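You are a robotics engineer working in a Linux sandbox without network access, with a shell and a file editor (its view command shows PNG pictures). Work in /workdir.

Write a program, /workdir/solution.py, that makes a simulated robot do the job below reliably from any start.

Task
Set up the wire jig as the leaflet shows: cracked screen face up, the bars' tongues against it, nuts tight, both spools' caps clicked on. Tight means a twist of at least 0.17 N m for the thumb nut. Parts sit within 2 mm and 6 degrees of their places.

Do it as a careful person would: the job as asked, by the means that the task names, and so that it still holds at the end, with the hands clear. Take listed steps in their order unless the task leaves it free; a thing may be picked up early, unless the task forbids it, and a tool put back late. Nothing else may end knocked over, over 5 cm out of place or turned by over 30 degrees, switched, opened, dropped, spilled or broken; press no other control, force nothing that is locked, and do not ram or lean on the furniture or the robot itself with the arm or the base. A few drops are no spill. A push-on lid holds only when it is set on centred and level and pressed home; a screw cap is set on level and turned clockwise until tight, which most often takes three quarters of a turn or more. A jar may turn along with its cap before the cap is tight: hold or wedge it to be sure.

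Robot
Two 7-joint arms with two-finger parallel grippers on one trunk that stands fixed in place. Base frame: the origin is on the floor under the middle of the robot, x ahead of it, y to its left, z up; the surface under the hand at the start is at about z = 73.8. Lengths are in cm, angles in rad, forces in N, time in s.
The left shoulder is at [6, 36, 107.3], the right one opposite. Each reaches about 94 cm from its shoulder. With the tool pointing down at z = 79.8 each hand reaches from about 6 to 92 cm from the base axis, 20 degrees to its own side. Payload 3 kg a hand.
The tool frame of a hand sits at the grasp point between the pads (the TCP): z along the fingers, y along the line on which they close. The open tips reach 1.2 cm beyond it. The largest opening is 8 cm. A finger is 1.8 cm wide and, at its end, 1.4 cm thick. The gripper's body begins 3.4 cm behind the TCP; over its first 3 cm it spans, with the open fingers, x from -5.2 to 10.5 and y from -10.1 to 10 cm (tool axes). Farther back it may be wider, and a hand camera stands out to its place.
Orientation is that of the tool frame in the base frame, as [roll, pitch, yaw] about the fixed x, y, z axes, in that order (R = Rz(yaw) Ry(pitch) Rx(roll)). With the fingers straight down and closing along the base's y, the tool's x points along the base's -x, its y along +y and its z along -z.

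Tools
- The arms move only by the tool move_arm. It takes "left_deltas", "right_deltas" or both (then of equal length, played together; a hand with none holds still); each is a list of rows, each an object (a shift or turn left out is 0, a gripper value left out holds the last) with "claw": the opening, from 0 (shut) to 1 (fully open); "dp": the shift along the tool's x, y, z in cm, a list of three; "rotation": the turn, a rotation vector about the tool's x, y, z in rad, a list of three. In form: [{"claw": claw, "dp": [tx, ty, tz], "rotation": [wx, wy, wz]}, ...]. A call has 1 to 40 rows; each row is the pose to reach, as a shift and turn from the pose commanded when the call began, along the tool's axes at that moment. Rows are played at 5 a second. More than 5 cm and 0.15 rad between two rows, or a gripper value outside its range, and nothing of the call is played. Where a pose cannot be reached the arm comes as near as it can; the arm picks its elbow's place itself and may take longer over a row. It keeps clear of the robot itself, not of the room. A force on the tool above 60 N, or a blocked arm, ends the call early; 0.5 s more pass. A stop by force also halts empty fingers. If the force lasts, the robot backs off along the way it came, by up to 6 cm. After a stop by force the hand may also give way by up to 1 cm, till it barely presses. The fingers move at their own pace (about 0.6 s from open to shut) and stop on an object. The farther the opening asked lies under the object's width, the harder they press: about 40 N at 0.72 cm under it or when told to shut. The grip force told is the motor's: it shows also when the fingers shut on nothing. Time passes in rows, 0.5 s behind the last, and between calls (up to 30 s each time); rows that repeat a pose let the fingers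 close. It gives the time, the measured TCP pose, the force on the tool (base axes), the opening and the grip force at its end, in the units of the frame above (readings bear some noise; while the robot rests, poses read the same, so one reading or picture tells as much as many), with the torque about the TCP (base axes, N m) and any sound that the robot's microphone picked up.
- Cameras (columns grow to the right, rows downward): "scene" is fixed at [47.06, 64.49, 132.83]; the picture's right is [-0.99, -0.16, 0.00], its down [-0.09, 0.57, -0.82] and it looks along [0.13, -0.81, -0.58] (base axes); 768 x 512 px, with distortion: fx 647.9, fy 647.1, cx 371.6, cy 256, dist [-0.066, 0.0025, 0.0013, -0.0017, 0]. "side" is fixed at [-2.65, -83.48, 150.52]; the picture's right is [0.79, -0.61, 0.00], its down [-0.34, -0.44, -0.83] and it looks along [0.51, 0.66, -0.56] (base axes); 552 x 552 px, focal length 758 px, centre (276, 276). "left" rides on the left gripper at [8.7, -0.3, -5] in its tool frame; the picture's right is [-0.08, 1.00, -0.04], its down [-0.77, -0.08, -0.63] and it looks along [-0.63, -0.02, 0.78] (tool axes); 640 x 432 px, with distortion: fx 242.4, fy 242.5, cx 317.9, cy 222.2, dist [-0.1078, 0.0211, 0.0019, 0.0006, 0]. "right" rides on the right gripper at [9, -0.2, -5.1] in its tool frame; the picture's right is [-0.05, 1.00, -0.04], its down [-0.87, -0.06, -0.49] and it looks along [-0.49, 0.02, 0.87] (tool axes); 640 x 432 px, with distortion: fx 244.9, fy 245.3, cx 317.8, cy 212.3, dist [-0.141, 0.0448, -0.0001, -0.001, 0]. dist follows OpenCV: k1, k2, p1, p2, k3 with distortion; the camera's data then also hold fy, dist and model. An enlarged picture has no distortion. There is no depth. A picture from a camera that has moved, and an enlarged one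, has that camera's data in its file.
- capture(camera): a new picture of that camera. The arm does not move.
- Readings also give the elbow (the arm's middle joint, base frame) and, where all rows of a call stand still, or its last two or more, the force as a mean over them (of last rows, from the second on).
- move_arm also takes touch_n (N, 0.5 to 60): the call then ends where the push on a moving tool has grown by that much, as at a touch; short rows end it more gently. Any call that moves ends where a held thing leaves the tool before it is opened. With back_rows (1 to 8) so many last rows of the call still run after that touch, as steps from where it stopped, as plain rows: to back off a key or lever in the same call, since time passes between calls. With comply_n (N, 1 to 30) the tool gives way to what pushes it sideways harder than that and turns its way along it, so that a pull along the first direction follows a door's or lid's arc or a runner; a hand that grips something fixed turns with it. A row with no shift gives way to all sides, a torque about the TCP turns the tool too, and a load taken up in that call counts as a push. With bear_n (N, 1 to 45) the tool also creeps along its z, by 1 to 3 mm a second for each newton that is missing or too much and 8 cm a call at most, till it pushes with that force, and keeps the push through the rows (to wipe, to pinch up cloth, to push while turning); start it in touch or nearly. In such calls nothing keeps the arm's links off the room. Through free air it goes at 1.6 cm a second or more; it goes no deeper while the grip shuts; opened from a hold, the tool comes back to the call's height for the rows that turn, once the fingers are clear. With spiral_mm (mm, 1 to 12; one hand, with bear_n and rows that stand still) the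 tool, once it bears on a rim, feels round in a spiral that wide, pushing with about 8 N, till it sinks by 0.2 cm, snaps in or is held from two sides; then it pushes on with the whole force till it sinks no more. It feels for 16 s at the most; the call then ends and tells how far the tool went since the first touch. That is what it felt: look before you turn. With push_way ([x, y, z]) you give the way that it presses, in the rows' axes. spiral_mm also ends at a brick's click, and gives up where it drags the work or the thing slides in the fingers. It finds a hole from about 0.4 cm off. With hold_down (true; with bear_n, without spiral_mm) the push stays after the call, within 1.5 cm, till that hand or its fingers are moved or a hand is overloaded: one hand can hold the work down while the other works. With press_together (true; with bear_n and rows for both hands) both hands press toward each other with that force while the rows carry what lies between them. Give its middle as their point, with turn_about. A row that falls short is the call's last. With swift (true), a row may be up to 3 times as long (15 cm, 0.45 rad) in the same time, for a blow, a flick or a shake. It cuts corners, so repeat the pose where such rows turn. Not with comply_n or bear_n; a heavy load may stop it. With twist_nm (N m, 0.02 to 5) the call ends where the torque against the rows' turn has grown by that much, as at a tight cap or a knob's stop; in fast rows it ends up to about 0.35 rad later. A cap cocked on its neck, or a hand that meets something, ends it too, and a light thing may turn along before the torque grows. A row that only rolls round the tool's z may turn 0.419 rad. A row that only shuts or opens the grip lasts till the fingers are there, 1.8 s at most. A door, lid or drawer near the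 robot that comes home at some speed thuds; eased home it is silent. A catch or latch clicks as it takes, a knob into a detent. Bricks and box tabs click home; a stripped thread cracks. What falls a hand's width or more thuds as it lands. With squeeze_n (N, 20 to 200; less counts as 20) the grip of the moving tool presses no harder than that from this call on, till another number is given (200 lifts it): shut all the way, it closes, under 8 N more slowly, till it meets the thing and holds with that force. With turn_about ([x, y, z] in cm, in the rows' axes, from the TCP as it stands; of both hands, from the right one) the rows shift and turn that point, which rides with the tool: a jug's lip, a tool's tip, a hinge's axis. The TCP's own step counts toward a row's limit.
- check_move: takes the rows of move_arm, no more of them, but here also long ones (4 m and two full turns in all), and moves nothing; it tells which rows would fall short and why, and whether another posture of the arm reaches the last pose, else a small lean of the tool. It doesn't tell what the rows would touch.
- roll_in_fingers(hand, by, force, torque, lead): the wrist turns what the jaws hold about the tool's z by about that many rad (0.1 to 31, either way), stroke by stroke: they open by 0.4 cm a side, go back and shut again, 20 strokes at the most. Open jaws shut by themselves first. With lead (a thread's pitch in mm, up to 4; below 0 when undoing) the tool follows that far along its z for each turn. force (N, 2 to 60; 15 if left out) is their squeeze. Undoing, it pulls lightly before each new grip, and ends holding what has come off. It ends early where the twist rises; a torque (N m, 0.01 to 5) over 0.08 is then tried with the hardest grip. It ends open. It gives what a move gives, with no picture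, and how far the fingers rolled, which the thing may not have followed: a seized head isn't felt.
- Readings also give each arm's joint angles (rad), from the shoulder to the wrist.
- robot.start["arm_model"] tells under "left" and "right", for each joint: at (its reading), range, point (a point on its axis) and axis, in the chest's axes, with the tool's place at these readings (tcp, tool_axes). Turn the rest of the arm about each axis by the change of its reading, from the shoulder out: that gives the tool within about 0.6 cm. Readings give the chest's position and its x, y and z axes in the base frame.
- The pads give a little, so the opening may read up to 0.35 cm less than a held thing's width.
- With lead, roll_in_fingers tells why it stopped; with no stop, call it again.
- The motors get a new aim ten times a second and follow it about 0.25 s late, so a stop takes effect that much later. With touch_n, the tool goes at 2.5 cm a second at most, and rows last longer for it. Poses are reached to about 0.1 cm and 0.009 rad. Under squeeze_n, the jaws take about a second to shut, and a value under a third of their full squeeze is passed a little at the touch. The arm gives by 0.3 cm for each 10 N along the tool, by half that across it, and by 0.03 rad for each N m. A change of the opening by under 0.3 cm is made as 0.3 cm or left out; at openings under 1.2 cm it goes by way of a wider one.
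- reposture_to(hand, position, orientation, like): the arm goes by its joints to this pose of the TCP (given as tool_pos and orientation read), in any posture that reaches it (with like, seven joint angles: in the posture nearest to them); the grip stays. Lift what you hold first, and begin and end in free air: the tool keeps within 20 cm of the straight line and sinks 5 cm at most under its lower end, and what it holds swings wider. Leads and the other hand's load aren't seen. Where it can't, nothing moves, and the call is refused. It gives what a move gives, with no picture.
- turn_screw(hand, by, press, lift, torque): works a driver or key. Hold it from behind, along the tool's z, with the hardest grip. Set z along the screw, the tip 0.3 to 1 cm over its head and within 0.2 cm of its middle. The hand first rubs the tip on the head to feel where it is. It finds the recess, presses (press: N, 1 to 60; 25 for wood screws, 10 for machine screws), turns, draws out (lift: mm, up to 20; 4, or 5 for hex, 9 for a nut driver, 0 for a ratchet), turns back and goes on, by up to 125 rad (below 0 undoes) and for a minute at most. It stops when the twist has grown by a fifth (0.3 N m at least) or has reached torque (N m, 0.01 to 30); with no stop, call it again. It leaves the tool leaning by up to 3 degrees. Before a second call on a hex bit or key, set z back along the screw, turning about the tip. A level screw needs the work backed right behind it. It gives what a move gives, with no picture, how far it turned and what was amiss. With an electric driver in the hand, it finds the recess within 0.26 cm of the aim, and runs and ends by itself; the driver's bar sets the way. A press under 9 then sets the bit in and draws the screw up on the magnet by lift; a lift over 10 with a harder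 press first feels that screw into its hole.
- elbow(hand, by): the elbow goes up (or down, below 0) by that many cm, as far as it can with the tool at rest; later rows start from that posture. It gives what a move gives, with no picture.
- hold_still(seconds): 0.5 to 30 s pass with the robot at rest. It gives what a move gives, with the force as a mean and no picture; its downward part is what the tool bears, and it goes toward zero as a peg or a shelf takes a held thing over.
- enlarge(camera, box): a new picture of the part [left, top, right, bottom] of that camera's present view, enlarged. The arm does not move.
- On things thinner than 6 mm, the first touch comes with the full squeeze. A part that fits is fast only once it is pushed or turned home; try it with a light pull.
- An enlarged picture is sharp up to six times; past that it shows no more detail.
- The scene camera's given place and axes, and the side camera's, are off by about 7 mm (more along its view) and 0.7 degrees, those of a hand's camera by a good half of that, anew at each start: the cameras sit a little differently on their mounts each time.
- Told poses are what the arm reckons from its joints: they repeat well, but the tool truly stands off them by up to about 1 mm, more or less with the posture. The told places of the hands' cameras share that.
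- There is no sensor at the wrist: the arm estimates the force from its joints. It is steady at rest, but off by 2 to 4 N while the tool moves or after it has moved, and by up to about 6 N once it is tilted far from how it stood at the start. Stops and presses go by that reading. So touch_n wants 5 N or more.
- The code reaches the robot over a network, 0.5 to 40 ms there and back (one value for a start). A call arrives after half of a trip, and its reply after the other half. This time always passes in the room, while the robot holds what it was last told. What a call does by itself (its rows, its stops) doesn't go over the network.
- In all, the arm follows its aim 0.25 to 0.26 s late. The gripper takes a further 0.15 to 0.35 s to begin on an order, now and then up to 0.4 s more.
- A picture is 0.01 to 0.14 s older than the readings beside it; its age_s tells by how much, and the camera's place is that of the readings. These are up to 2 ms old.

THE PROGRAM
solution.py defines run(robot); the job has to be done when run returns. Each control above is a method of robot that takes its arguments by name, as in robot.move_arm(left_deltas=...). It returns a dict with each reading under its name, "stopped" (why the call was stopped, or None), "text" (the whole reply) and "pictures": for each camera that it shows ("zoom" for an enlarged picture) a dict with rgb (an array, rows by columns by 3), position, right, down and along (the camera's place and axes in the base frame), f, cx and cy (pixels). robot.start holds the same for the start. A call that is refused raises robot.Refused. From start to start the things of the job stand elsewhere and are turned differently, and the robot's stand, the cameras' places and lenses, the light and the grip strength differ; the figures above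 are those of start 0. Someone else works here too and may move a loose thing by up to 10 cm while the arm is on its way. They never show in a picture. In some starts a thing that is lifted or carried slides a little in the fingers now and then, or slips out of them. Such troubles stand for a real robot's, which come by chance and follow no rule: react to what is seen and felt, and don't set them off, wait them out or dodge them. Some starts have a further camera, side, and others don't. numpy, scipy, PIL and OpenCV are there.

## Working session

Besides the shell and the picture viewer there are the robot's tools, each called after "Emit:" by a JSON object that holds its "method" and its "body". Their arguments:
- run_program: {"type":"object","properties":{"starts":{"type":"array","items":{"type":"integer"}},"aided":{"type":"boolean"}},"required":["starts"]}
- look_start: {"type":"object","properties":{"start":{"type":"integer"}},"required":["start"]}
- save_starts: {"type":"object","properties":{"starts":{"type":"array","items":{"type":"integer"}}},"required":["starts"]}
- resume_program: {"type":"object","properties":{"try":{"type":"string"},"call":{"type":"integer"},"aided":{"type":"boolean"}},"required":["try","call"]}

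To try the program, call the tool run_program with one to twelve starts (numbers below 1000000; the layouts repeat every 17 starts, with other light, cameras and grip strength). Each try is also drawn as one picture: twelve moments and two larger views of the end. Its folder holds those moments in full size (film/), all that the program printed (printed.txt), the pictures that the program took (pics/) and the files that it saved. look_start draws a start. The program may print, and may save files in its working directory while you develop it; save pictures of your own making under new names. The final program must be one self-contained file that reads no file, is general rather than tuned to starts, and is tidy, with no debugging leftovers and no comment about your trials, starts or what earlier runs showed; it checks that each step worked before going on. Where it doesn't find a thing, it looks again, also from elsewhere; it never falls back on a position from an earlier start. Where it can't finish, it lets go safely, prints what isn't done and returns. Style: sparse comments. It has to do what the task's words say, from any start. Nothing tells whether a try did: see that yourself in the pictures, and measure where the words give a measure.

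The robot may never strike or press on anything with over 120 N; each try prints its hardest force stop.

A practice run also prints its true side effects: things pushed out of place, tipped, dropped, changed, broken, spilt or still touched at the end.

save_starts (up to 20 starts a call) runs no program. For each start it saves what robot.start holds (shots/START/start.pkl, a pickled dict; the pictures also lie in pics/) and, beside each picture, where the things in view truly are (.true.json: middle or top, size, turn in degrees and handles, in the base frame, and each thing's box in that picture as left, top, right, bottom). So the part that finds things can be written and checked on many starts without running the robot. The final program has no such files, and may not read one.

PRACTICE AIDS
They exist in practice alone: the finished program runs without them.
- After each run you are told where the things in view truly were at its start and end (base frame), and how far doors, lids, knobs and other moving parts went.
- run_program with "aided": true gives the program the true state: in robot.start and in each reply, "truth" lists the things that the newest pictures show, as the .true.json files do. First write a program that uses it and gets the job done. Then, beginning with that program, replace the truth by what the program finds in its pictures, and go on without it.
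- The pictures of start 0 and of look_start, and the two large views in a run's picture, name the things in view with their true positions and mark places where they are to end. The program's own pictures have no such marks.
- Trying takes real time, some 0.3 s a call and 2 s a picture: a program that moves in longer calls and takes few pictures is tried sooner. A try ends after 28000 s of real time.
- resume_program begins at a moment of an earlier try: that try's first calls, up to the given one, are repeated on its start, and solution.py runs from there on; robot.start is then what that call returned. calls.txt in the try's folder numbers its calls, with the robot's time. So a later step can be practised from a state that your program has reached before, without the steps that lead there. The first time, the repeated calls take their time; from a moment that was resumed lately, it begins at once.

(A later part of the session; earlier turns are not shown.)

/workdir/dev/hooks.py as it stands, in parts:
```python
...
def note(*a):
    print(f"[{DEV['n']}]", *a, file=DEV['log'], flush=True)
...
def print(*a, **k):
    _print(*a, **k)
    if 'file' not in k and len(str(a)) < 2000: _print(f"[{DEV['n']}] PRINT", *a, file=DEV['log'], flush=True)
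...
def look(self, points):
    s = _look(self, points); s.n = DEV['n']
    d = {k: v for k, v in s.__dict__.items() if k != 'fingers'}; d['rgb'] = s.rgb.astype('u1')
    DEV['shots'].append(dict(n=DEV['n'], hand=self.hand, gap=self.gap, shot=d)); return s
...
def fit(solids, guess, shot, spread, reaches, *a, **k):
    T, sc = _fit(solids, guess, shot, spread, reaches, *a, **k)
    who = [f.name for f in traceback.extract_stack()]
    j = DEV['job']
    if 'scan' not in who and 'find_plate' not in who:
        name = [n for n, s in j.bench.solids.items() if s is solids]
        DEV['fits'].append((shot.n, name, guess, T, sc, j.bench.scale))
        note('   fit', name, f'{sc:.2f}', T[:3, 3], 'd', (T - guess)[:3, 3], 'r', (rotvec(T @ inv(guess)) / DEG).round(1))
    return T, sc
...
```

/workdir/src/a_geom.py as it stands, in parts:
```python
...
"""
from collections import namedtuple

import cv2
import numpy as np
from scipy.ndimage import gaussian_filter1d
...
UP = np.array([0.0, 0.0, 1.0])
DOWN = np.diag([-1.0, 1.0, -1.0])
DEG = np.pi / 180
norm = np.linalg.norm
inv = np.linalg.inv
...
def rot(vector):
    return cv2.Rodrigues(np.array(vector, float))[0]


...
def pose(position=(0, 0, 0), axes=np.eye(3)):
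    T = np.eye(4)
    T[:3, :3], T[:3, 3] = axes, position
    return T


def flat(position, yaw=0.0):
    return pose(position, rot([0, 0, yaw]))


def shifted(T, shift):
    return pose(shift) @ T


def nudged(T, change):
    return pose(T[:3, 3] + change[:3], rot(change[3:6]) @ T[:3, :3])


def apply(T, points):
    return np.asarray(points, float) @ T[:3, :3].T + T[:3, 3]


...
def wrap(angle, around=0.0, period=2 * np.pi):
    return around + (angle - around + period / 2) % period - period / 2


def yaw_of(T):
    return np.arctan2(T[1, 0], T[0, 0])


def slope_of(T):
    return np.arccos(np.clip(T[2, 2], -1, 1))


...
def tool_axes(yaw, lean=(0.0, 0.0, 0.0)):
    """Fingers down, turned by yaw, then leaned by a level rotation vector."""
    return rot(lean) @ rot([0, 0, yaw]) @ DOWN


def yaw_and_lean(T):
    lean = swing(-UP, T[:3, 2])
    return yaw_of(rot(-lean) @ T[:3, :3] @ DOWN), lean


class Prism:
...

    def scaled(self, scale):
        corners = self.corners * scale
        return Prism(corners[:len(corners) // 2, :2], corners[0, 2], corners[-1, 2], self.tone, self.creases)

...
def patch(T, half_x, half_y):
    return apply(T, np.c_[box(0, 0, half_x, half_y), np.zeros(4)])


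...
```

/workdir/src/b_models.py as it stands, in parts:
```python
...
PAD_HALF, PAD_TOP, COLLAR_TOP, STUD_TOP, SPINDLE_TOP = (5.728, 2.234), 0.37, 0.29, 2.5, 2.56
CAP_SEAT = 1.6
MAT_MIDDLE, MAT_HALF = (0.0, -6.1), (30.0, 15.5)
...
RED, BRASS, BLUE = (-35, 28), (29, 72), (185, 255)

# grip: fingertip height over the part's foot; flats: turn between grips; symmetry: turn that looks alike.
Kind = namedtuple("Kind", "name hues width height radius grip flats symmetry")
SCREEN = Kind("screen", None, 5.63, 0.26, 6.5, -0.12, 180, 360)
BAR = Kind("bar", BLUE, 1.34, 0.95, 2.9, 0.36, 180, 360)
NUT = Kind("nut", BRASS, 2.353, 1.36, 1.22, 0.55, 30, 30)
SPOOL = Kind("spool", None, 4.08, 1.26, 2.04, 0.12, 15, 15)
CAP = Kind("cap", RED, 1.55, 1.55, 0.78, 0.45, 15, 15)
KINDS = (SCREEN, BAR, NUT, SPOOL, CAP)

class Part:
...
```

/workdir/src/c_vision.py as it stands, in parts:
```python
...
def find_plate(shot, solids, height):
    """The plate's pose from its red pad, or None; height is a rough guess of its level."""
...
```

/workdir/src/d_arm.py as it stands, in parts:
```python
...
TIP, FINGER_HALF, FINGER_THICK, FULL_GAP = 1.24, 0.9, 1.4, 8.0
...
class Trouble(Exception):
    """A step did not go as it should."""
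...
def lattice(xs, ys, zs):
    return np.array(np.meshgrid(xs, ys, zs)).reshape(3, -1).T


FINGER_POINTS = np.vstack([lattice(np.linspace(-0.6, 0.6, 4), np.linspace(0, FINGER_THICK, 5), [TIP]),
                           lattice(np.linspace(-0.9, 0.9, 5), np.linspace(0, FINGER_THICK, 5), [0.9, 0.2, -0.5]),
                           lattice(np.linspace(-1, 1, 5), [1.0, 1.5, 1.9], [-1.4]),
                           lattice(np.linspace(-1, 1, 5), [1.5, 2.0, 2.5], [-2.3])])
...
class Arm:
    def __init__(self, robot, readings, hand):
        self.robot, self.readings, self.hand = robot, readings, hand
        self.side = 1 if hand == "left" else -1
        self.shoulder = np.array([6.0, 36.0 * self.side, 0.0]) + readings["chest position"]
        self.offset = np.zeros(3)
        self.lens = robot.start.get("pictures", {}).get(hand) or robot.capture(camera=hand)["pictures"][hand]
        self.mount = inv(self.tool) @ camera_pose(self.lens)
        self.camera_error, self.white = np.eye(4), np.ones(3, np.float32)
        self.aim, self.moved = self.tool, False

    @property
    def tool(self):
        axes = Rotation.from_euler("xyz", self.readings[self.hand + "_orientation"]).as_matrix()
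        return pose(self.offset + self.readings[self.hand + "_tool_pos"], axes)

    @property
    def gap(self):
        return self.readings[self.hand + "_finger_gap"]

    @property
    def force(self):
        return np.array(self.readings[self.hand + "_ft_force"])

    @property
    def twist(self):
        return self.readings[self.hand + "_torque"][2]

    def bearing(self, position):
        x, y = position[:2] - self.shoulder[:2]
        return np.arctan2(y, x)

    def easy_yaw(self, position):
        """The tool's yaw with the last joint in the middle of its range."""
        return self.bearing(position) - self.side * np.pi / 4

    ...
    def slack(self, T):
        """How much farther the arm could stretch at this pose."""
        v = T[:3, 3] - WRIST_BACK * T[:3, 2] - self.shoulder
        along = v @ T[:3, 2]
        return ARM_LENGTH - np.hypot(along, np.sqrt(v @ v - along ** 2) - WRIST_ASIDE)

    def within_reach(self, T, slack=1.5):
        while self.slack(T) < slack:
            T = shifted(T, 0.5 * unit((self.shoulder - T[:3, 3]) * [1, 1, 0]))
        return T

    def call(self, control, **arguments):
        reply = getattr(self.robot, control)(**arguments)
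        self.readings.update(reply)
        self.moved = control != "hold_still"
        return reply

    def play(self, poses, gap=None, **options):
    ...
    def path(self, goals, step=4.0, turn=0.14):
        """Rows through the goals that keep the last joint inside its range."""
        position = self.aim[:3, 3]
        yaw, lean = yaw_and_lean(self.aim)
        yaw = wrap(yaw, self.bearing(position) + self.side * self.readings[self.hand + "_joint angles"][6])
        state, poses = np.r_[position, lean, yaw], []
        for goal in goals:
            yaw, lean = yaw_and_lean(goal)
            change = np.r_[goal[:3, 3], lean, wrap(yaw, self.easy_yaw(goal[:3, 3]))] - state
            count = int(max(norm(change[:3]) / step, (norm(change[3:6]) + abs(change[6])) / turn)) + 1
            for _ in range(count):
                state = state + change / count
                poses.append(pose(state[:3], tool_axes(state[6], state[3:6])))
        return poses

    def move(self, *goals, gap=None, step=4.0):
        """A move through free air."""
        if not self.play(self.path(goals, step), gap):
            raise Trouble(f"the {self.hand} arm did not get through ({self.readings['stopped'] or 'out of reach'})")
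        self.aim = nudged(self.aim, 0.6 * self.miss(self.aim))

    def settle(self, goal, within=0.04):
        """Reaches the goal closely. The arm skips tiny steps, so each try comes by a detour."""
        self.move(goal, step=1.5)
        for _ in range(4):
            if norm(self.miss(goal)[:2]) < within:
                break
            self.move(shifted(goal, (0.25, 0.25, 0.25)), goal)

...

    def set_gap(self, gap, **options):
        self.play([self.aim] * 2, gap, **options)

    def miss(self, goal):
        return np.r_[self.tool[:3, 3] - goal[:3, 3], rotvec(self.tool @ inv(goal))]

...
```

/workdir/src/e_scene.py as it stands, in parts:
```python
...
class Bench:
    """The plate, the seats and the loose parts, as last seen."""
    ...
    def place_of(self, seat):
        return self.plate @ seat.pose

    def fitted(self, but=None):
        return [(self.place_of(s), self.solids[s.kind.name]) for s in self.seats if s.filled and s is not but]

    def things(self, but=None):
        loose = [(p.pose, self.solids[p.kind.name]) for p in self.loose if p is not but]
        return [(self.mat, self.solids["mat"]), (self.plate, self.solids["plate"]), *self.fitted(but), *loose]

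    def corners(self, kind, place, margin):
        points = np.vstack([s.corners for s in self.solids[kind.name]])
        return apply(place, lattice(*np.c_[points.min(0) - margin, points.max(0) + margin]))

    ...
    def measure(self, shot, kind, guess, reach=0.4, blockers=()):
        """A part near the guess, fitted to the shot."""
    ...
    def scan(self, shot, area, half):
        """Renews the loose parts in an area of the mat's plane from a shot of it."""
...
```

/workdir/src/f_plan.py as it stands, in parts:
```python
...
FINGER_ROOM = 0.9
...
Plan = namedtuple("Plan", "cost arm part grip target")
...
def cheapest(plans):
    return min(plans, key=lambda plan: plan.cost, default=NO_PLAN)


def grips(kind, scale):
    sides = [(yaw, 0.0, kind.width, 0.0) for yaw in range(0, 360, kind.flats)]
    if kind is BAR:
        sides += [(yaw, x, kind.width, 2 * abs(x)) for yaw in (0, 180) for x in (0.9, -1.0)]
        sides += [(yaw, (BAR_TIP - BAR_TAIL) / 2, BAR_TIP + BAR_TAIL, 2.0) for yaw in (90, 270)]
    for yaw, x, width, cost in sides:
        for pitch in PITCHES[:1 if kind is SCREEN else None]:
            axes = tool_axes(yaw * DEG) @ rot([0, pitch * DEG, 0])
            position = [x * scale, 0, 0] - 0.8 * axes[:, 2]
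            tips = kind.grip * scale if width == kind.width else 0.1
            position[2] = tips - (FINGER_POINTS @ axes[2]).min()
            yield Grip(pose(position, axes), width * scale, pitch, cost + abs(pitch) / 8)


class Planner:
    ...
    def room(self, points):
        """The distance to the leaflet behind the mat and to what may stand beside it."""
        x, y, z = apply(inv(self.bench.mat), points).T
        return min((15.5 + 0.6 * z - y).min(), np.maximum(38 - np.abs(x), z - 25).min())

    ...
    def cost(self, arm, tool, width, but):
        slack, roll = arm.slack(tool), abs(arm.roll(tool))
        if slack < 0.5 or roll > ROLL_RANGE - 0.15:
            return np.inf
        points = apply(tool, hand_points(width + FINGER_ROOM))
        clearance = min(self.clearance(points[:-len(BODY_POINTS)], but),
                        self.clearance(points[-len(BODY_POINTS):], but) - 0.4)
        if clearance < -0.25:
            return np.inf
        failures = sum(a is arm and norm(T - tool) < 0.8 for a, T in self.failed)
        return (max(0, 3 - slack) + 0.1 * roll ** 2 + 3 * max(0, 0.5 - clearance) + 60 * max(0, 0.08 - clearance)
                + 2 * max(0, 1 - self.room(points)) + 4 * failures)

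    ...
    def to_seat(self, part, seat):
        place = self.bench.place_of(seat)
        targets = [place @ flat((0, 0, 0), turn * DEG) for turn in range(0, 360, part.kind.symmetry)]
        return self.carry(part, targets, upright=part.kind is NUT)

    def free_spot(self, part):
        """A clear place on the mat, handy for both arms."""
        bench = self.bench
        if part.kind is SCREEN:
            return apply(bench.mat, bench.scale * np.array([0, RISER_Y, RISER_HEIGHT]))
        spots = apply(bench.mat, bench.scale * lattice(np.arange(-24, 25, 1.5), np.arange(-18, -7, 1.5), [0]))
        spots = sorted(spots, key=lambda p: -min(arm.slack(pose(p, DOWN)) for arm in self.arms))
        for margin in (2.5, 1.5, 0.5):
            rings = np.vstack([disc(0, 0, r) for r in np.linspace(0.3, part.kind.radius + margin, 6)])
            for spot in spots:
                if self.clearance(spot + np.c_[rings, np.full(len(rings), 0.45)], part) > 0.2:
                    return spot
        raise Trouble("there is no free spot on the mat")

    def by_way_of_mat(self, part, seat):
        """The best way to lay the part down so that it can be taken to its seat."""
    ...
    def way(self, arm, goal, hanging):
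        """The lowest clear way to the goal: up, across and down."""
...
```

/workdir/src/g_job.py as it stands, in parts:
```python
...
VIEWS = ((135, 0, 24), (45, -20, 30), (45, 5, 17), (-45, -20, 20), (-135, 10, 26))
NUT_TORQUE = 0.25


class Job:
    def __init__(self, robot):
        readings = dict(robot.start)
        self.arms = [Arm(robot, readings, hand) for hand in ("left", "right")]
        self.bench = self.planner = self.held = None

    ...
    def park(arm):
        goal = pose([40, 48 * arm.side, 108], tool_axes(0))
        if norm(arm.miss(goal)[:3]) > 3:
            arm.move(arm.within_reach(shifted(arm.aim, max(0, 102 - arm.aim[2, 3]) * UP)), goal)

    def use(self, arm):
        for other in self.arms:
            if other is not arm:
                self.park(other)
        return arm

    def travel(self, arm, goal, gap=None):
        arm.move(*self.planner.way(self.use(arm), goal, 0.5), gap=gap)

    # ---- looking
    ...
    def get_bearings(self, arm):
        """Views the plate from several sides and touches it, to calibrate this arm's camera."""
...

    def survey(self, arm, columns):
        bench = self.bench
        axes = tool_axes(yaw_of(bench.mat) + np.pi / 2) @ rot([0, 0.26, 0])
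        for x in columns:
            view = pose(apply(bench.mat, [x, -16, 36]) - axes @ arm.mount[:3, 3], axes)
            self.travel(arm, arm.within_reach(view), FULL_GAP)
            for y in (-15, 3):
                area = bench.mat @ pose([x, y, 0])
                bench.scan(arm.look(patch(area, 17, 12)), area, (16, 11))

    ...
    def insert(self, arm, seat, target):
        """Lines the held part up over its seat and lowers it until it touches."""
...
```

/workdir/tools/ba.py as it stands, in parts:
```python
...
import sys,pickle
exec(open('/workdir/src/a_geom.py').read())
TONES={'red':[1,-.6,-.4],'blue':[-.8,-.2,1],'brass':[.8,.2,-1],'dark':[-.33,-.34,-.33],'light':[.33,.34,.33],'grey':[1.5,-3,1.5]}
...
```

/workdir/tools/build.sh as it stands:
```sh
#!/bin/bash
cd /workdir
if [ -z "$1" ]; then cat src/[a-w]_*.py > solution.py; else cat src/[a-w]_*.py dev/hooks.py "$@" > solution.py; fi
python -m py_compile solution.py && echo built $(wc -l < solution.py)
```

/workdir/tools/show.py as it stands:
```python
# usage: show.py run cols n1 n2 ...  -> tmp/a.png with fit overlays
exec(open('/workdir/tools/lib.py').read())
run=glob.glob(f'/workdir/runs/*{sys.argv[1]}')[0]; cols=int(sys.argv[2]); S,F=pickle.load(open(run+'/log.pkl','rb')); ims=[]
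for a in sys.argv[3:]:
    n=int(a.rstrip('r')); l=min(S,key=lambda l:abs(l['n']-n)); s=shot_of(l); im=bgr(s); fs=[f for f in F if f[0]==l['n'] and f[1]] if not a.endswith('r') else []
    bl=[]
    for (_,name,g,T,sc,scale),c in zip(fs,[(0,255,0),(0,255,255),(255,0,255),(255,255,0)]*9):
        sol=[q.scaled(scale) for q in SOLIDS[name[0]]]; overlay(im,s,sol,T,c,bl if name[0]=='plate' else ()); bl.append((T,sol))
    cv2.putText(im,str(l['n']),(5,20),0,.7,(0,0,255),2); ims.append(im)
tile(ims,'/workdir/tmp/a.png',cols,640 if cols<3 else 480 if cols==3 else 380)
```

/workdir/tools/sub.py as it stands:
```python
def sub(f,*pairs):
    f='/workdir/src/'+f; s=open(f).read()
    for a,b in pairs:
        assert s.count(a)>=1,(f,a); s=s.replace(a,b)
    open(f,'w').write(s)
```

```bash
cd /workdir && cat > tmp/u.py <<'EOF'
exec(open('tools/lib.py').read())
sys.path.insert(0,'tools'); from truths import things
for i in list(range(17))+[31,48]:
    r=type('R',(),dict(start=pickle.load(open(f'shots/{i}/start.pkl','rb'))))(); j=Job(r); T=things(i)
    pl=[t for t in T if t['name']=='wire jig plate']; sc=[t for t in T if t['name']=='cracked screen'][0]
    if not pl: print(i,'screen',sc['centre']); continue
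    P=flat([*pl[0]['centre'][:2],sc['centre'][2]+.53],pl[0]['yaw']*DEG); B=Bench(P,1)
    print(i,P[:3,3],[[round(float(a.slack(pose(B.place_of(s)[:3,3]+1.6*UP,DOWN))),1) for a in j.arms] for s in (B.seats[1],B.seats[3],B.seats[0],B.seats[9])])
EOF
python tmp/u.py; grep -l check_move old/*; python - <<'EOF'
import pickle
s=pickle.load(open('/workdir/shots/0/start.pkl','rb'))['arm_model']['left']
for k,v in s.items():
    if k=='joints':
        for q in v: print(q)
    else: print(k,v)
EOF
```

```text
0 [69.2  -2.4  75.73] [[6.9, 1.1], [0.4, 11.5], [6.2, 8.5], [0.6, 3.6]]
1 [76.    0.   76.63] [[1.6, -5.7], [-3.8, 4.5], [1.5, 1.5], [-4.2, -3.4]]
2 [62.7  10.9  76.13] [[19.2, -0.8], [11.8, 9.7], [18.0, 6.6], [12.6, 1.8]]
3 screen [48.9, 10.5, 76.0]
4 [72.5  -7.2  76.63] [[2.1, 0.9], [-5.1, 9.9], [1.0, 7.7], [-4.5, 2.6]]
5 [ 62.4  -11.3   75.93] [[8.3, 11.3], [-0.1, 20.9], [6.5, 18.4], [1.2, 13.4]]
6 [77.5  10.2  76.33] [[4.5, -11.8], [-1.3, -2.4], [4.2, -4.9], [-1.5, -10.0]]
7 [ 75.2  -10.4   76.53] [[-2.0, -0.3], [-9.0, 8.4], [-3.0, 6.4], [-8.6, 1.2]]
8 [74.4   1.9  76.73] [[5.5, -4.3], [-2.7, 3.5], [3.8, 2.1], [-1.5, -3.3]]
9 screen [63.0, 2.1, 74.6]
10 screen [52.4, -5.3, 76.0]
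11 screen [50.2, 19.5, 75.8]
12 [ 62.7  -12.4   75.63] [[8.0, 11.9], [-1.5, 20.2], [5.5, 18.5], [0.5, 13.3]]
13 screen [61.6, -0.5, 75.4]
14 [79.7  -1.4  75.43] [[-1.0, -7.4], [-8.8, -0.1], [-2.5, -1.3], [-7.9, -6.7]]
15 [76.9  13.9  75.83] [[6.9, -12.9], [-0.2, -4.8], [5.9, -6.5], [0.4, -11.8]]
16 [66.6   1.2  76.03] [[11.7, 2.0], [3.8, 11.4], [10.2, 9.0], [4.9, 3.9]]
31 [79.7  -1.4  75.43] [[-1.0, -7.4], [-8.8, -0.1], [-2.5, -1.3], [-7.9, -6.8]]
48 [79.7  -1.4  75.43] [[-1.0, -7.4], [-8.8, -0.1], [-2.5, -1.3], [-7.9, -6.8]]
old/e1.py
at [0.35552, 0.15272, 0.10105, 1.94081, -0.01745, 1.04912, 0.46443]
range [[-2.86234, 2.86234], [-1.72788, 1.72788], [-2.86234, 2.86234], [0.10472, 3.03687], [-2.86234, 2.86234], [-0.57596, 3.12414], [-3.64774, 2.07694]]
point [[6.0, 36.0, 0.0], [6.0, 36.0, 0.0], [10.51, 34.33, 31.23], [17.82, 30.72, 29.98], [51.33, 14.1, 17.99], [51.33, 14.1, 17.99], [59.19, 10.16, 7.29]]
axis [[0.0, 0.0, -1.0], [0.3481, 0.9375, 0.0], [-0.1426, 0.053, -0.9884], [0.4399, 0.8979, -0.0154], [-0.7751, 0.3882, 0.4986], [0.4477, 0.8942, -0.0002], [0.0003, 0.0001, 1.0]]
slides [False, False, False, False, False, False, False]
tcp [59.19, 10.16, -2.71]
tool_axes [[-1.0, -0.0003, 0.0003], [-0.0003, 1.0, -0.0001], [-0.0003, -0.0001, -1.0]]
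```

```bash
cd /workdir && python - <<'EOF'
import sys; sys.path.insert(0,'/workdir/tools')
from sub import sub
sub('a_geom.py',("""    def scaled(self, scale):
        corners = self.corners * scale
""","""    def scaled(self, scale, shift=0.0):
        corners = self.corners * scale + shift
"""),("def yaw_of(T):","def levelled(T):\n    return flat(T[:3, 3], yaw_of(T))\n\n\ndef yaw_of(T):"))
sub('b_models.py',("CAP_SEAT = 1.6","CAP_SEAT = 1.56"),
("""# grip: fingertip height over the part's foot; flats: turn between grips; symmetry: turn that looks alike.
Kind = namedtuple("Kind", "name hues width height radius grip flats symmetry")
SCREEN = Kind("screen", None, 5.63, 0.26, 6.5, -0.12, 180, 360)
BAR = Kind("bar", BLUE, 1.34, 0.95, 2.9, 0.36, 180, 360)
NUT = Kind("nut", BRASS, 2.353, 1.36, 1.22, 0.55, 30, 30)
SPOOL = Kind("spool", None, 4.08, 1.26, 2.04, 0.12, 15, 15)
CAP = Kind("cap", RED, 1.55, 1.55, 0.78, 0.45, 15, 15)
""","""# grip: fingertip height over the part's foot; flats: turn between grips; symmetry: turn that looks alike;
# proud: how high it stands over its seat before it is fastened.
Kind = namedtuple("Kind", "name hues width height radius grip flats symmetry squeeze proud")
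SCREEN = Kind("screen", None, 5.63, 0.26, 6.5, -0.12, 180, 360, 20, 0.0)
BAR = Kind("bar", BLUE, 1.34, 0.95, 2.9, 0.36, 180, 360, 40, 0.0)
NUT = Kind("nut", BRASS, 2.353, 1.36, 1.22, 0.45, 30, 30, 30, 0.5)
SPOOL = Kind("spool", None, 4.08, 1.26, 2.04, 0.15, 15, 15, 30, 0.0)
CAP = Kind("cap", RED, 1.55, 1.55, 0.78, 0.45, 15, 15, 20, 0.17)
"""))
s=open('src/d_arm.py').read()
a=s.index("    def settle("); b=s.index("    def set_gap(")
s=s[:a]+'''    def rise(self, height):
        self.move(self.within_reach(shifted(self.aim, max(0, height - self.aim[2, 3]) * UP), 0.3))

    def feel(self, goal, force=8.0, step=0.2):
        """Goes down to the goal or to a touch; returns how far above the goal the tool stopped."""
        if not self.play(self.path([goal], step), touch_n=force) and norm(self.miss(goal)[:2]) < 0.2:
            self.aim = shifted(goal, self.miss(goal)[2] * UP)
        return self.miss(goal)[2]

    def spiral(self):
        """Feels round under a light push until the held part sinks onto its post."""
        self.play([self.aim] * 2, bear_n=8, spiral_mm=3, push_way=(-self.aim[2, :3]).tolist())
        self.aim = self.tool

    def spin(self, angle, gap=None, pace=0.4, **options):
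        """Rolls the tool, clockwise as seen from the wrist; returns False if that was stopped."""
        turns = np.linspace(0, angle, int(abs(angle) / pace) + 2)[1:]
        return self.play([self.aim @ flat((0, 0, 0), turn) for turn in turns], gap, **options)

'''+s[b:]
open('src/d_arm.py','w').write(s)
sub('d_arm.py',("        self.aim = nudged(self.aim, 0.6 * self.miss(self.aim))\n","        miss = self.miss(self.aim)\n        self.aim = nudged(self.aim, miss * (0.4 if norm(miss[:3]) < 0.2 else 1))\n"),
("self.aim, self.moved = self.tool, False","self.aim, self.moved, self.sounds = self.tool, False, \"\""),
("""        self.moved = control != "hold_still"
""","""        self.moved = control != "hold_still"
        self.sounds += str(reply.get("heard", ""))
"""),
("    def bearing(self, position):","""    @property
    def wrist(self):
        \"\"\"The last joint's angle from the middle of its range, counter-clockwise from above.\"\"\"
        return self.side * (self.readings[self.hand + "_joint angles"][6] + np.pi / 4)

    def bearing(self, position):"""),
("""yaw = wrap(yaw, self.bearing(position) + self.side * self.readings[self.hand + "_joint angles"][6])""","yaw = wrap(yaw, self.easy_yaw(position) + self.wrist)"))
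sub('f_plan.py',("PITCHES[:1 if kind is SCREEN else None]","PITCHES[:5 if kind is SCREEN else None]"),
("(max(0, 3 - slack) + 0.1 * roll ** 2 + 3 * max(0, 0.5 - clearance) + 60 * max(0, 0.08 - clearance)\n                + 2 * max(0, 1 - self.room(points)) + 4 * failures)",
 "(2 * max(0, 2.5 - slack) + 0.1 * roll ** 2 + 2 * max(0, 1 - self.room(points))\n                + 3 * max(0, 0.5 - clearance) + 60 * max(0, 0.08 - clearance) + 4 * failures)"),
("    def free_spot(self, part):",'''    def to_press(self, seat):
        """The arm and the pose at which its shut fingertips rest on the seated part."""
        top = self.bench.place_of(seat)[:3, 3] + self.bench.scale * (seat.kind.height + seat.kind.proud) * UP
        plans = []
        for grip in grips(seat.kind, self.bench.scale):
            tips = FINGER_POINTS * [1, 0, 1] @ grip.pose[:3, :3].T
            tool = pose(top - tips[tips[:, 2] < tips[:, 2].min() + 0.02].mean(0), grip.pose[:3, :3])
            plans += [Plan(grip.cost + self.cost(arm, tool, 0, seat), arm, None, grip, tool) for arm in self.arms]
        return cheapest(plans)

    def free_spot(self, part):'''))
sub('e_scene.py',("    def corners(self, kind, place, margin):",'''    def landmarks(self):
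        """The solids by which the plate is located; a spool sits closely enough to count."""
        spools = [s.pose[:3, 3] for s in self.seats if s.kind is SPOOL and s.done]
        return self.solids["plate"] + [solid.scaled(1, at) for at in spools for solid in self.solids["spool"]]

    def locate_plate(self, shot, blockers=()):
        solids, best, best_score = self.landmarks(), None, 0.45
        blockers = [b for b in self.fitted() if b[1] is not self.solids["spool"]] + list(blockers)
        for shift in lattice([0, -0.3, 0.3], [0, -0.3, 0.3], [0]):
            plate, score = fit(solids, shifted(self.plate, shift), shot, (0.3, 0.3, 0.04, 0.002, 0.002, 0.02),
                               (0.3, 0.15, 0.08, 0.06, 0.05), blockers)
            if score > best_score:
                best, best_score = plate, score
            if best_score > 0.7:
                break
        if best is None:
            raise Trouble("the plate is no longer where it lay")
        self.plate = levelled(best)

    def corners(self, kind, place, margin):'''))
s=open('src/g_job.py').read()
a=s.index("    def survey(")
s=s[:a]+'''    def overlook(self, arm, x, y=-16):
        axes = tool_axes(yaw_of(self.bench.mat) + np.pi / 2) @ rot([0, 0.26, 0])
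        view = pose(apply(self.bench.mat, [x, y, 36]) - axes @ arm.mount[:3, 3], axes)
        self.travel(arm, arm.within_reach(view), None if self.held else FULL_GAP)

    def refind_plate(self):
        bench = self.bench
        for x, y in ((0, -12), (-8, -20), (8, -6)):
            self.overlook(self.arm, x, y)
            plate = find_plate(self.arm.look(patch(bench.plate, 23, 19)), bench.solids["plate"], bench.plate[2, 3])
            if plate is not None:
                bench.plate = flat([*plate[:2, 3], bench.plate[2, 3]], yaw_of(plate))
            with suppress(Trouble):
                return bench.locate_plate(self.arm.look(patch(bench.plate, 13, 10)))
        raise Trouble("the jig plate is not to be seen")

    def survey(self):
        """Finds the loose parts; each survey looks from somewhat other places than the last."""
        bench = self.bench
        dx, dy = next(self.viewpoints)
        first, second = sorted(self.arms, key=lambda arm: arm is not self.arm)
        for arm, x in ((first, -22 * first.side), (first, 0), (second, -22 * second.side)):
            self.overlook(arm, x + dx, dy - 16)
            for y in (-15, 3):
                area = bench.mat @ pose([x, y, 0])
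                bench.scan(arm.look(patch(area, 17, 12)), area, (16, 11))

    def view_part(self, part):
        """Renews a loose part's pose from close by."""
        bench = self.bench
        shot = self.arm.look(bench.corners(part.kind, part.pose, 1.2))
        seen = bench.measure(shot, part.kind, part.pose, 0.6, bench.things(part)[2:])
        if seen.score < 0.62:
            bench.loose.remove(part)
            raise Trouble(f"the {part.kind.name} is no longer where it lay")
        part.pose = seen.pose if slope_of(seen.pose) > 5 * DEG else levelled(seen.pose)

    def view_seat(self, seat):
        """Renews the plate's pose, and that of the held part in the hand, from one picture."""
        bench, held = self.bench, self.held
        points, blockers = bench.corners(seat.kind, bench.place_of(seat), max(1, 4 - seat.kind.radius)), []
        if held:
            points = np.vstack([points, bench.corners(held.kind, self.arm.tool @ held.pose, 0.8)])
        shot = self.arm.look(points)
        if held:
            solids = bench.solids[held.kind.name]
            place, score = fit(solids, shot.tool @ held.pose, shot, (0.3, 0.1, 0.05, 0.02, 0.05, 0.03),
                               (0.4, 0.2, 0.1, 0.05, 0.05), axes=shot.tool[:3, :3])
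            if score < 0.5:
                raise Trouble(f"the {held.kind.name} is not seen in the hand")
            held.pose = inv(shot.tool) @ place
            blockers.append((place, solids))
        bench.locate_plate(shot, blockers)
        return shot

    def inspect(self, seat):
        """How far the part lies off its seat, in the seat's axes; None if it isn't there."""
        bench = self.bench
        shot = self.view_seat(seat)
        guesses = [bench.place_of(seat) @ flat((0, 0, 0), turn * DEG) for turn in (0, 10, 20)[:1 + 2 * (seat.kind is NUT)]]
        part = max((bench.measure(shot, seat.kind, guess, 0.3, bench.fitted(seat)) for guess in guesses),
                   key=lambda part: part.score)
        return (inv(bench.place_of(seat)) @ part.pose)[:3, 3] if part.score > 0.5 else None

    # ---- handling

    def pick(self, plan):
        arm, part, grip = plan.arm, plan.part, plan.grip
        self.travel(arm, shifted(part.pose @ grip.pose, 3.5 * UP), min(FULL_GAP, grip.width + 3))
        self.view_part(part)
        goal = part.pose @ grip.pose
        self.planner.failed.append((arm, goal))
        arm.move(shifted(goal, 2 * UP), gap=grip.width + FINGER_ROOM)
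        if arm.feel(goal, 8, 0.4) > 0.25:
            raise Trouble(f"the fingers met something beside the {part.kind.name}")
        arm.set_gap(0, squeeze_n=part.kind.squeeze)
        if abs(arm.gap + 0.1 - grip.width) > 0.35:
            raise Trouble(f"the {part.kind.name} is not between the fingers")
        self.planner.failed.pop()
        self.held = Part(part.kind, inv(arm.tool) @ part.pose)
        self.held.pose[1, 3] = inv(grip.pose)[1, 3]
        self.bench.loose.remove(part)

    def let_go(self):
        self.arm.set_gap(self.arm.gap + FINGER_ROOM)
        self.held = None
        self.arm.rise(self.arm.aim[2, 3] + 3.5)

    def lay_down(self, target):
        arm, goal = self.arm, target @ inv(self.held.pose)
        self.travel(arm, shifted(goal, 2 * UP))
        arm.feel(shifted(goal, -0.3 * UP), 6, 0.3)
        self.bench.loose.append(Part(self.held.kind, arm.tool @ self.held.pose))
        self.let_go()

    def fetch(self, seat):
        """Picks up a part for the seat, first bringing it to a handier place if need be."""
        for _ in range(3):
            parts = [part for part in self.bench.loose if part.kind is seat.kind]
            if not parts:
                raise Trouble(f"no loose {seat.kind.name} is to be seen")
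            direct = cheapest(self.planner.to_seat(part, seat) for part in parts)
            detour = cheapest(self.planner.by_way_of_mat(part, seat) for part in parts if direct.cost > 4)
            if direct.cost < detour.cost + 2:
                self.pick(direct)
                return direct.target
            if detour.cost == np.inf:
                break
            self.pick(detour)
            self.lay_down(detour.target)
        raise Trouble(f"no {seat.kind.name} can be gripped")

    def insert(self, seat, target):
        """Lines the held part up over its seat and lowers it until it rests there."""
        arm, kind = self.arm, seat.kind
        in_plate = inv(self.bench.plate) @ target
        play = BAR_PLAY * (kind is BAR)

        def tool_at(height, inward=0.0):
            return self.bench.plate @ in_plate @ pose([inward, 0, height]) @ inv(self.held.pose)

        def is_down():
            return arm.miss(tool_at(kind.proud))[2] < (0.17 if kind is SCREEN else 0.25)

        self.travel(arm, tool_at(seat.lead_in + 1))
        self.view_seat(seat)
        for _ in range(3):
            arm.move(tool_at(seat.lead_in + 0.35), step=1.5)
            self.view_seat(seat)
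            arm.move(tool_at(seat.lead_in + 0.2))
            arm.feel(tool_at(kind.proud - 0.3, -play), 6)
            if not is_down() and kind is not SCREEN:
                arm.spiral()
                arm.feel(shifted(arm.aim, -arm.miss(tool_at(kind.proud - 0.3))[2] * UP), 8)
            if is_down():
                if play:
                    arm.play([shifted(arm.aim, 2 * play * (self.bench.plate @ in_plate)[:3, 0] + 0.15 * UP)])
                seat.filled = True
                return
        raise Trouble(f"the {kind.name} does not go down onto its seat")

    def tighten(self, seat):
        """Runs the nut down in long strokes until it holds against a firm twist."""
        bench, arm = self.bench, self.arm
        opening = bench.scale * NUT.width + 0.55
        axis = bench.place_of(seat)[:3, 3] + (NUT.grip + TIP) * UP
        arm.spin(min(arm.wrist + STROKE / 2, STROKE), twist_nm=NUT_TORQUE)
        self.held = None
        for _ in range(12):
            arm.set_gap(opening)
            arm.move(pose(axis, tool_axes(yaw_and_lean(arm.tool)[0])))
            arm.spin(-30 * DEG * round((STROKE / 2 - arm.wrist) / (30 * DEG)))
            arm.set_gap(0, squeeze_n=200)
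            if not arm.spin(STROKE, twist_nm=NUT_TORQUE) and self.holds_twist(opening):
                return self.let_go()
        raise Trouble("the nut does not get tight")

    def holds_twist(self, opening):
        """Twists the nut once more; the drop of the reading on letting go is the true torque."""
        arm = self.arm
        arm.set_gap(opening)
        arm.spin(-60 * DEG * (arm.wrist < 0))
        arm.set_gap(0)
        arm.spin(0.25, pace=0.08)
        loaded, T = arm.twist, arm.tool
        arm.set_gap(opening)
        print("twist", loaded - arm.twist, arm.miss(T)[5] / 0.03)
        return loaded - arm.twist > 0.2

    def press_home(self, seat):
        """Presses the cap down with shut fingers, giving way sideways, until it clicks."""
        plan = self.planner.to_press(seat)
        arm = plan.arm
        self.travel(arm, shifted(plan.target, 1.5 * UP), 0)
        arm.set_gap(0)
        rest = arm.force
        arm.feel(shifted(plan.target, -0.5 * UP), 6)
        for _ in range(20):
            push = arm.force - rest
            if self.clicked() or push[2] > CAP_FORCE or not arm.play([shifted(arm.aim, [*(0.01 * push[:2]), -0.25])]):
                break
        arm.move(shifted(plan.target, 2.5 * UP), step=1)
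        arm.set_gap(4)
        if not self.clicked():
            raise Trouble("the cap did not click")

    def clicked(self):
        return any(word in arm.sounds for arm in self.arms for word in ("snap", "click"))

    # ---- the steps

    def fit_part(self, seat):
        target = self.fetch(seat)
        for arm in self.arms:
            arm.sounds = ""
        self.insert(seat, target)
        if seat.kind is NUT:
            self.tighten(seat)
        else:
            self.let_go()
        if seat.kind is CAP:
            self.press_home(seat)
        offset = self.inspect(seat)
        print(seat.label, offset)
        seat.done = True
'''
open('src/g_job.py','w').write(s)
sub('g_job.py',("NUT_TORQUE = 0.25\n","BAR_PLAY = 0.08\nNUT_TORQUE, STROKE = 0.3, 270 * DEG\nCAP_FORCE = 48\n"),
("self.bench = self.planner = self.held = None","self.arm = self.bench = self.planner = self.held = None"),
("        return arm\n\n    def travel","        self.arm = arm\n\n    def travel"),
("        arm.move(*self.planner.way(self.use(arm), goal, 0.5), gap=gap)","        self.use(arm)\n        arm.move(*self.planner.way(arm, goal, 0.5), gap=gap)"))
sub('a_geom.py',("from collections import namedtuple\n","from collections import namedtuple\nfrom contextlib import suppress\nfrom itertools import cycle\n"))
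sub('g_job.py',("        self.arm = self.bench","        self.viewpoints = cycle([(0, 0), (4, 9), (-4, -4), (-3, 13)])\n        self.arm = self.bench"))
s=open('dev/hooks.py').read()
s=s.replace("if s is solids]","if s[0] is solids[0]]")
s+='''
_pick = Job.pick
def pick(self, plan):
    note('PLAN', plan.part.kind.name, round(plan.cost, 1), plan.arm.hand, 'pitch', plan.grip.pitch, 'w', round(plan.grip.width, 1), 'at', plan.part.pose[:3, 3], 'to', plan.target[:3, 3]); return _pick(self, plan)
Job.pick = pick
_survey = Job.survey
def survey(self):
    _survey(self); note('SURVEY', round(self.bench.scale, 4), len(self.bench.loose), *[f"{p.kind.name}{p.pose[:3, 3].round(1).tolist()}{p.score:.2f}" for p in sorted(self.bench.loose, key=lambda p: p.kind.name)])
Job.survey = survey
'''
open('dev/hooks.py','w').write(s)
EOF
cat > dev/x1.py <<'EOF'
@dev
def run(robot):
    j=Job(robot)
    for a in j.arms: j.get_bearings(a)
    j.survey()
    for seat in j.bench.seats: j.fit_part(seat)
    j.park(j.arm)
EOF
tools/build.sh dev/x1.py
```

```text
built 1303
```

Emit:
{"method": "run_program", "body": {"starts": [16], "aided": true}}

```text
start 16: the program ran to its end; ended at 634 s after 378 calls; force stops 0; side effects: none; picture: runs/019_start16/film.png
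truly, at the start (base frame, cm): cracked screen middle [51.6, 1.3, 75.5], turned 0.0 degrees; clamp bar middle [72.9, 22.6, 75.2], turned -81.0 degrees; clamp bar middle [65.8, 21.9, 75.2], turned 167.0 degrees; clamp bar middle [63.6, 17.8, 75.2], turned -77.0 degrees; clamp bar middle [55.3, 15.3, 75.2], turned 96.0 degrees; wire spool middle [52.2, -17.6, 75.3], turned 15.0 degrees; wire spool middle [53.0, -23.6, 75.3], turned 72.0 degrees; thumb nut middle [73.8, -17.9, 75.4], turned 84.0 degrees; thumb nut middle [73.7, -28.2, 75.4], turned 21.0 degrees; thumb nut middle [63.5, -17.9, 75.4], turned -16.0 degrees; thumb nut middle [62.8, -21.8, 75.4], turned -100.0 degrees; spindle cap middle [53.1, -7.3, 75.5], turned 141.0 degrees; spindle cap middle [44.9, -21.6, 75.5], turned 90.0 degrees; cotton bud pot middle [46.0, -39.8, 78.9], turned 45.0 degrees; wire jig plate middle [66.6, 1.2, 76.7], turned -92.0 degrees; jig board middle [60.6, 1.5, 74.8], turned -92.0 degrees
truly, at the end (base frame, cm): cracked screen middle [66.5, 1.2, 76.7], turned -2.0 degrees; clamp bar middle [64.0, -7.1, 76.5], turned -92.0 degrees; clamp bar middle [64.6, 9.5, 76.5], turned 88.0 degrees; clamp bar middle [68.5, -7.3, 76.5], turned -92.0 degrees; clamp bar middle [69.0, 9.3, 76.5], turned 88.0 degrees; wire spool middle [52.1, -17.6, 75.3], turned 15.0 degrees; wire spool middle [52.9, -23.6, 75.3], turned 71.0 degrees; thumb nut middle [69.0, 9.9, 77.7], turned -98.0 degrees; thumb nut middle [73.6, -28.2, 75.4], turned 21.0 degrees; thumb nut middle [68.4, -7.9, 77.7], turned 129.0 degrees; thumb nut middle [64.6, 10.1, 77.7], turned -4.0 degrees; spindle cap middle [53.1, -7.3, 75.5], turned 141.0 degrees; spindle cap middle [44.8, -21.6, 75.5], turned 90.0 degrees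; solvent bottle middle [82.3, -47.2, 81.3], turned 65.0 degrees; spray cap middle [68.0, -49.3, 75.4], turned 61.0 degrees; wire jig leaflet middle [92.9, -4.7, 87.5], turned -83.0 degrees
cracked screen [-0.003  0.036  0.039]
far left bar [ 0.011 -0.043  0.037]
near left bar [0.033 0.007 0.026]
far right bar [ 0.125 -0.031  0.011]
near right bar [0.088 0.006 0.015]
twist 0.02 2.9113141130842077e-16
twist 0.27 -0.3665715685250562
far left nut [ 0.015 -0.006  0.008]
twist 0.27999999999999997 -0.3666666666666637
near left nut [-0.007 -0.001  0.002]
twist 0.039999999999999994 6.3777705002071775e-18
twist 0.68 -0.7000000000000005
far right nut [0.012 0.013 0.017]
n.grip.pitch, 'w', round(plan.grip.width, 1), 'at', plan.part.pose[:3, 3], 'to', plan.target[:3, 3]); return _pick(self, plan)
                                                                                                                                                                                                   ~~~~~^^^^^^^^^^^^
  File "solution.py", line 1082, in pick
    self.view_part(part)
    ~~~~~~~~~~~~~~^^^^^^
  File "solution.py", line 1047, in view_part
    raise Trouble(f"the {part.kind.name} is no longer where it lay")
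<run_path>.Trouble: the nut is no longer where it lay
```

```bash
cd /workdir; f=runs/019_start16/dev.txt; grep -E "twist_nm|PRINT twist|spiral|insert/feel" $f | cut -c1-175 | sed 's/stopped in//; s/(.* hand)//'; grep -E "SURVEY" $f | cut -c1-600; grep -E "^\[37[5-9]" $f | cut -c1-200; python tools/show.py 019_start16 2 374 378
```

```text
[69] insert/feel R4 touch_n=6 t 121.3 [66.61, 1.11, 77.38] F [1.1, -1.6, 0.4] T 0.01 g 5.56 16.0  row 4 : touch
[88] insert/feel L15 touch_n=6 t 150.6 [69.12, 10.03, 77.58] F [-0.3, 1.6, 0.2] T 0.11 g 1.3 39.2  row 15 : touch
[107] insert/feel L16 touch_n=6 t 175.0 [64.7, 10.2, 77.58] F [-0.4, -0.5, 0.1] T 0.27 g 1.3 39.1  row 16 : touch
[126] insert/feel L15 touch_n=6 t 197.1 [68.55, -7.76, 78.22] F [-0.9, 0.6, 0.1] T 0.2 g 1.27 38.6  row 15 : touch
[127] insert/spiral L2 bear_n=8 spiral_mm=3 push_way=[-0.03  0.    1.  ] t 214.4 [68.54, -7.74, 77.68] F [-1.2, -1.4, 2.2] T 0.04 g 1.27 39.0  the left tool went since the fir
[128] insert/feel L1 touch_n=8 t 215.1 [68.55, -7.73, 77.67] F [-2.7, -0.9, 4.8] T -0.02 g 1.27 38.5 
[147] insert/feel L15 touch_n=6 t 238.5 [64.01, -7.78, 77.7] F [-0.1, 0.5, 1.1] T 0.16 g 1.29 38.2  row 15 : touch
[167] insert/feel R8 touch_n=6 t 267.2 [69.05, 9.97, 79.12] F [2.0, -2.0, -0.6] T 0.04 g 2.33 32.2  row 7 : touch
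[168] tighten/spin R6 twist_nm=0.3 t 269.4 [69.03, 10.04, 79.09] F [1.3, 2.9, -3.2] T -0.02 g 2.33 32.3 
[173] tighten/spin R12 twist_nm=0.3 t 279.3 [69.1, 9.95, 78.48] F [1.6, -0.4, -2.7] T -0.02 g 2.29 66.1 
[178] tighten/spin R12 twist_nm=0.3 t 289.4 [69.08, 9.98, 78.54] F [2.7, -0.3, -0.4] T -0.04 g 2.31 66.0 
[183] tighten/spin R12 twist_nm=0.3 t 299.3 [69.11, 9.96, 78.46] F [2.1, 0.6, -2.5] T -0.08 g 2.31 66.4 
[188] tighten/spin R12 twist_nm=0.3 t 311.3 [69.1, 9.96, 78.44] F [1.7, -0.6, -2.1] T -0.07 g 2.31 65.9 
[193] tighten/spin R12 twist_nm=0.3 t 323.1 [69.09, 9.97, 78.51] F [2.5, -0.4, -2.0] T -0.07 g 2.29 66.2 
[198] tighten/spin R12 twist_nm=0.3 t 332.4 [69.1, 10.0, 78.55] F [2.4, -0.3, -0.7] T 0.06 g 2.29 65.8  row 6 : the torque grew by the amount asked
[203] PRINT twist 0.02 2.9113141130842077e-16
[208] tighten/spin R12 twist_nm=0.3 t 346.4 [69.11, 9.96, 78.49] F [3.7, 0.8, -0.5] T 0.09 g 2.21 65.9 
[213] tighten/spin R12 twist_nm=0.3 t 356.3 [69.1, 9.94, 78.47] F [1.8, -0.8, -1.7] T 0.01 g 2.21 66.0 
[218] tighten/spin R12 twist_nm=0.3 t 366.1 [69.08, 9.96, 78.5] F [-0.1, -0.6, 0.5] T -0.15 g 2.15 65.4  row 12 : the torque grew by the amount asked
[223] PRINT twist 0.27 -0.3665715685250562
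[241] insert/feel R8 touch_n=6 t 394.6 [64.72, 10.17, 79.12] F [1.7, -1.5, -0.7] T -0.01 g 2.17 31.4  row 8 : touch
[242] tighten/spin R4 twist_nm=0.3 t 396.1 [64.7, 9.99, 79.09] F [1.6, -3.0, 0.5] T 0.1 g 2.17 31.2 
[247] tighten/spin R12 twist_nm=0.3 t 406.7 [64.59, 10.08, 78.35] F [5.0, -0.8, -3.0] T 0.1 g 2.15 65.7 
[252] tighten/spin R12 twist_nm=0.3 t 417.2 [64.57, 10.11, 78.36] F [1.5, -0.2, -2.6] T -0.07 g 2.15 65.7 
[257] tighten/spin R12 twist_nm=0.3 t 427.2 [64.56, 10.12, 78.32] F [1.0, -1.5, -0.5] T -0.04 g 2.15 66.5 
[262] tighten/spin R12 twist_nm=0.3 t 438.3 [64.58, 10.09, 78.39] F [2.1, -0.2, -1.6] T -0.06 g 2.16 65.7 
[267] tighten/spin R12 twist_nm=0.3 t 448.8 [64.59, 10.09, 78.34] F [2.3, -1.1, -2.1] T 0.08 g 2.16 66.2 
[272] tighten/spin R12 twist_nm=0.3 t 459.3 [64.62, 10.08, 78.34] F [1.7, -0.2, -1.1] T 0.07 g 2.16 65.9 
[277] tighten/spin R12 twist_nm=0.3 t 470.0 [64.58, 10.1, 78.31] F [0.9, -1.0, -0.1] T -0.05 g 2.16 65.8 
[282] tighten/spin R12 twist_nm=0.3 t 482.6 [64.58, 10.09, 78.38] F [1.7, -0.4, -2.4] T -0.06 g 2.15 65.9 
[287] tighten/spin R12 twist_nm=0.3 t 491.6 [64.54, 10.07, 78.37] F [-0.6, -3.6, 0.9] T 0.04 g 2.15 66.0  row 9 : the torque grew by the amount asked
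[292] PRINT twist 0.27999999999999997 -0.3666666666666637
[310] insert/feel R8 touch_n=6 t 517.4 [68.36, -7.89, 79.16] F [1.2, -2.8, 0.6] T -0.04 g 2.23 24.1  row 7 : touch
[311] tighten/spin R6 twist_nm=0.3 t 519.6 [68.35, -7.9, 79.12] F [2.2, -0.1, -2.9] T 0.12 g 2.19 29.7 
[316] tighten/spin R12 twist_nm=0.3 t 528.5 [68.4, -7.99, 78.48] F [2.6, -1.5, -0.4] T 0.05 g 2.28 66.1 
[321] tighten/spin R12 twist_nm=0.3 t 538.1 [68.36, -7.95, 78.47] F [3.2, -3.2, 0.1] T -0.06 g 2.29 65.8 
[326] tighten/spin R12 twist_nm=0.3 t 547.2 [68.35, -7.89, 78.47] F [2.4, -3.4, -0.2] T 0.0 g 2.29 65.9 
[331] tighten/spin R12 twist_nm=0.3 t 557.6 [68.38, -7.85, 78.5] F [3.0, 0.6, -2.6] T -0.01 g 2.29 66.1 
[336] tighten/spin R12 twist_nm=0.3 t 567.5 [68.38, -7.95, 78.52] F [5.3, -2.1, -1.2] T 0.0 g 2.28 66.0 
[341] tighten/spin R12 twist_nm=0.3 t 577.0 [68.36, -7.92, 78.49] F [0.4, -2.7, -0.8] T -0.08 g 2.29 66.3 
[346] tighten/spin R12 twist_nm=0.3 t 586.2 [68.36, -7.92, 78.45] F [1.2, -2.0, 0.0] T -0.01 g 2.29 66.0 
[351] tighten/spin R12 twist_nm=0.3 t 595.3 [68.34, -7.86, 78.48] F [4.5, -0.8, -0.9] T 0.0 g 2.29 66.5 
[356] tighten/spin R12 twist_nm=0.3 t 603.1 [68.33, -7.85, 78.52] F [3.8, 2.6, -0.9] T -0.12 g 2.26 65.9  row 6 : the torque grew by the amount asked
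[361] PRINT twist 0.039999999999999994 6.3777705002071775e-18
[366] tighten/spin R12 twist_nm=0.3 t 615.5 [68.34, -7.88, 78.53] F [1.5, 0.0, -0.2] T -0.02 g 2.15 65.8  row 2 : the torque grew by the amount asked
[371] PRINT twist 0.68 -0.7000000000000005
[54] SURVEY 0.9989 13 bar[73.1, 22.0, 74.7]0.97 bar[65.3, 22.1, 74.7]0.93 bar[63.6, 17.2, 74.7]0.90 bar[55.2, 15.8, 74.7]0.73 cap[44.7, -21.7, 74.1]0.84 cap[53.1, -7.3, 74.7]0.74 nut[74.0, -28.3, 74.1]0.88 nut[73.7, -17.9, 74.7]0.87 nut[62.7, -21.7, 74.7]0.85 nut[63.5, -17.9, 74.7]0.85 screen[51.6, 1.3, 75.4]1.00 spool[53.0, -23.7, 74.7]0.73 spool[52.1, -17.6, 74.7]0.56
[375]    fit ['plate'] 0.87 [66.392  1.08  76.031] d [-0.038 -0.061 -0.006] r [-0. -0.  0.]
[375]    fit ['nut'] 0.79 [68.353 -7.921 76.996] d [ 0.012 -0.013  0.016] r [-0.1  0.2 -4.2]
[375]    fit ['nut'] 0.55 [68.343 -7.911 76.986] d [ 0.002 -0.003  0.006] r [ 0.   0.1 -0.4]
[375]    fit ['nut'] 0.80 [68.354 -7.921 76.997] d [ 0.013 -0.013  0.017] r [-0.1  0.1  5.2]
[375] PRINT far right nut [0.012 0.013 0.017]
[375] PLAN nut 15.5 right pitch 0 w 2.4 at [ 73.974 -28.274  74.136] to [63.884 -7.769 76.98 ]
[376] travel/move R39 t 633.4 [74.01, -28.27, 79.17] F [1.3, -1.5, -2.3] T -0.02 g 5.35 0.1 
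[378]    fit ['nut'] 0.33 [ 73.88  -28.573  74.178] d [-0.094 -0.299  0.042] r [ 0.  -0.7  5.1]
[378] Traceback (most recent call last):
```

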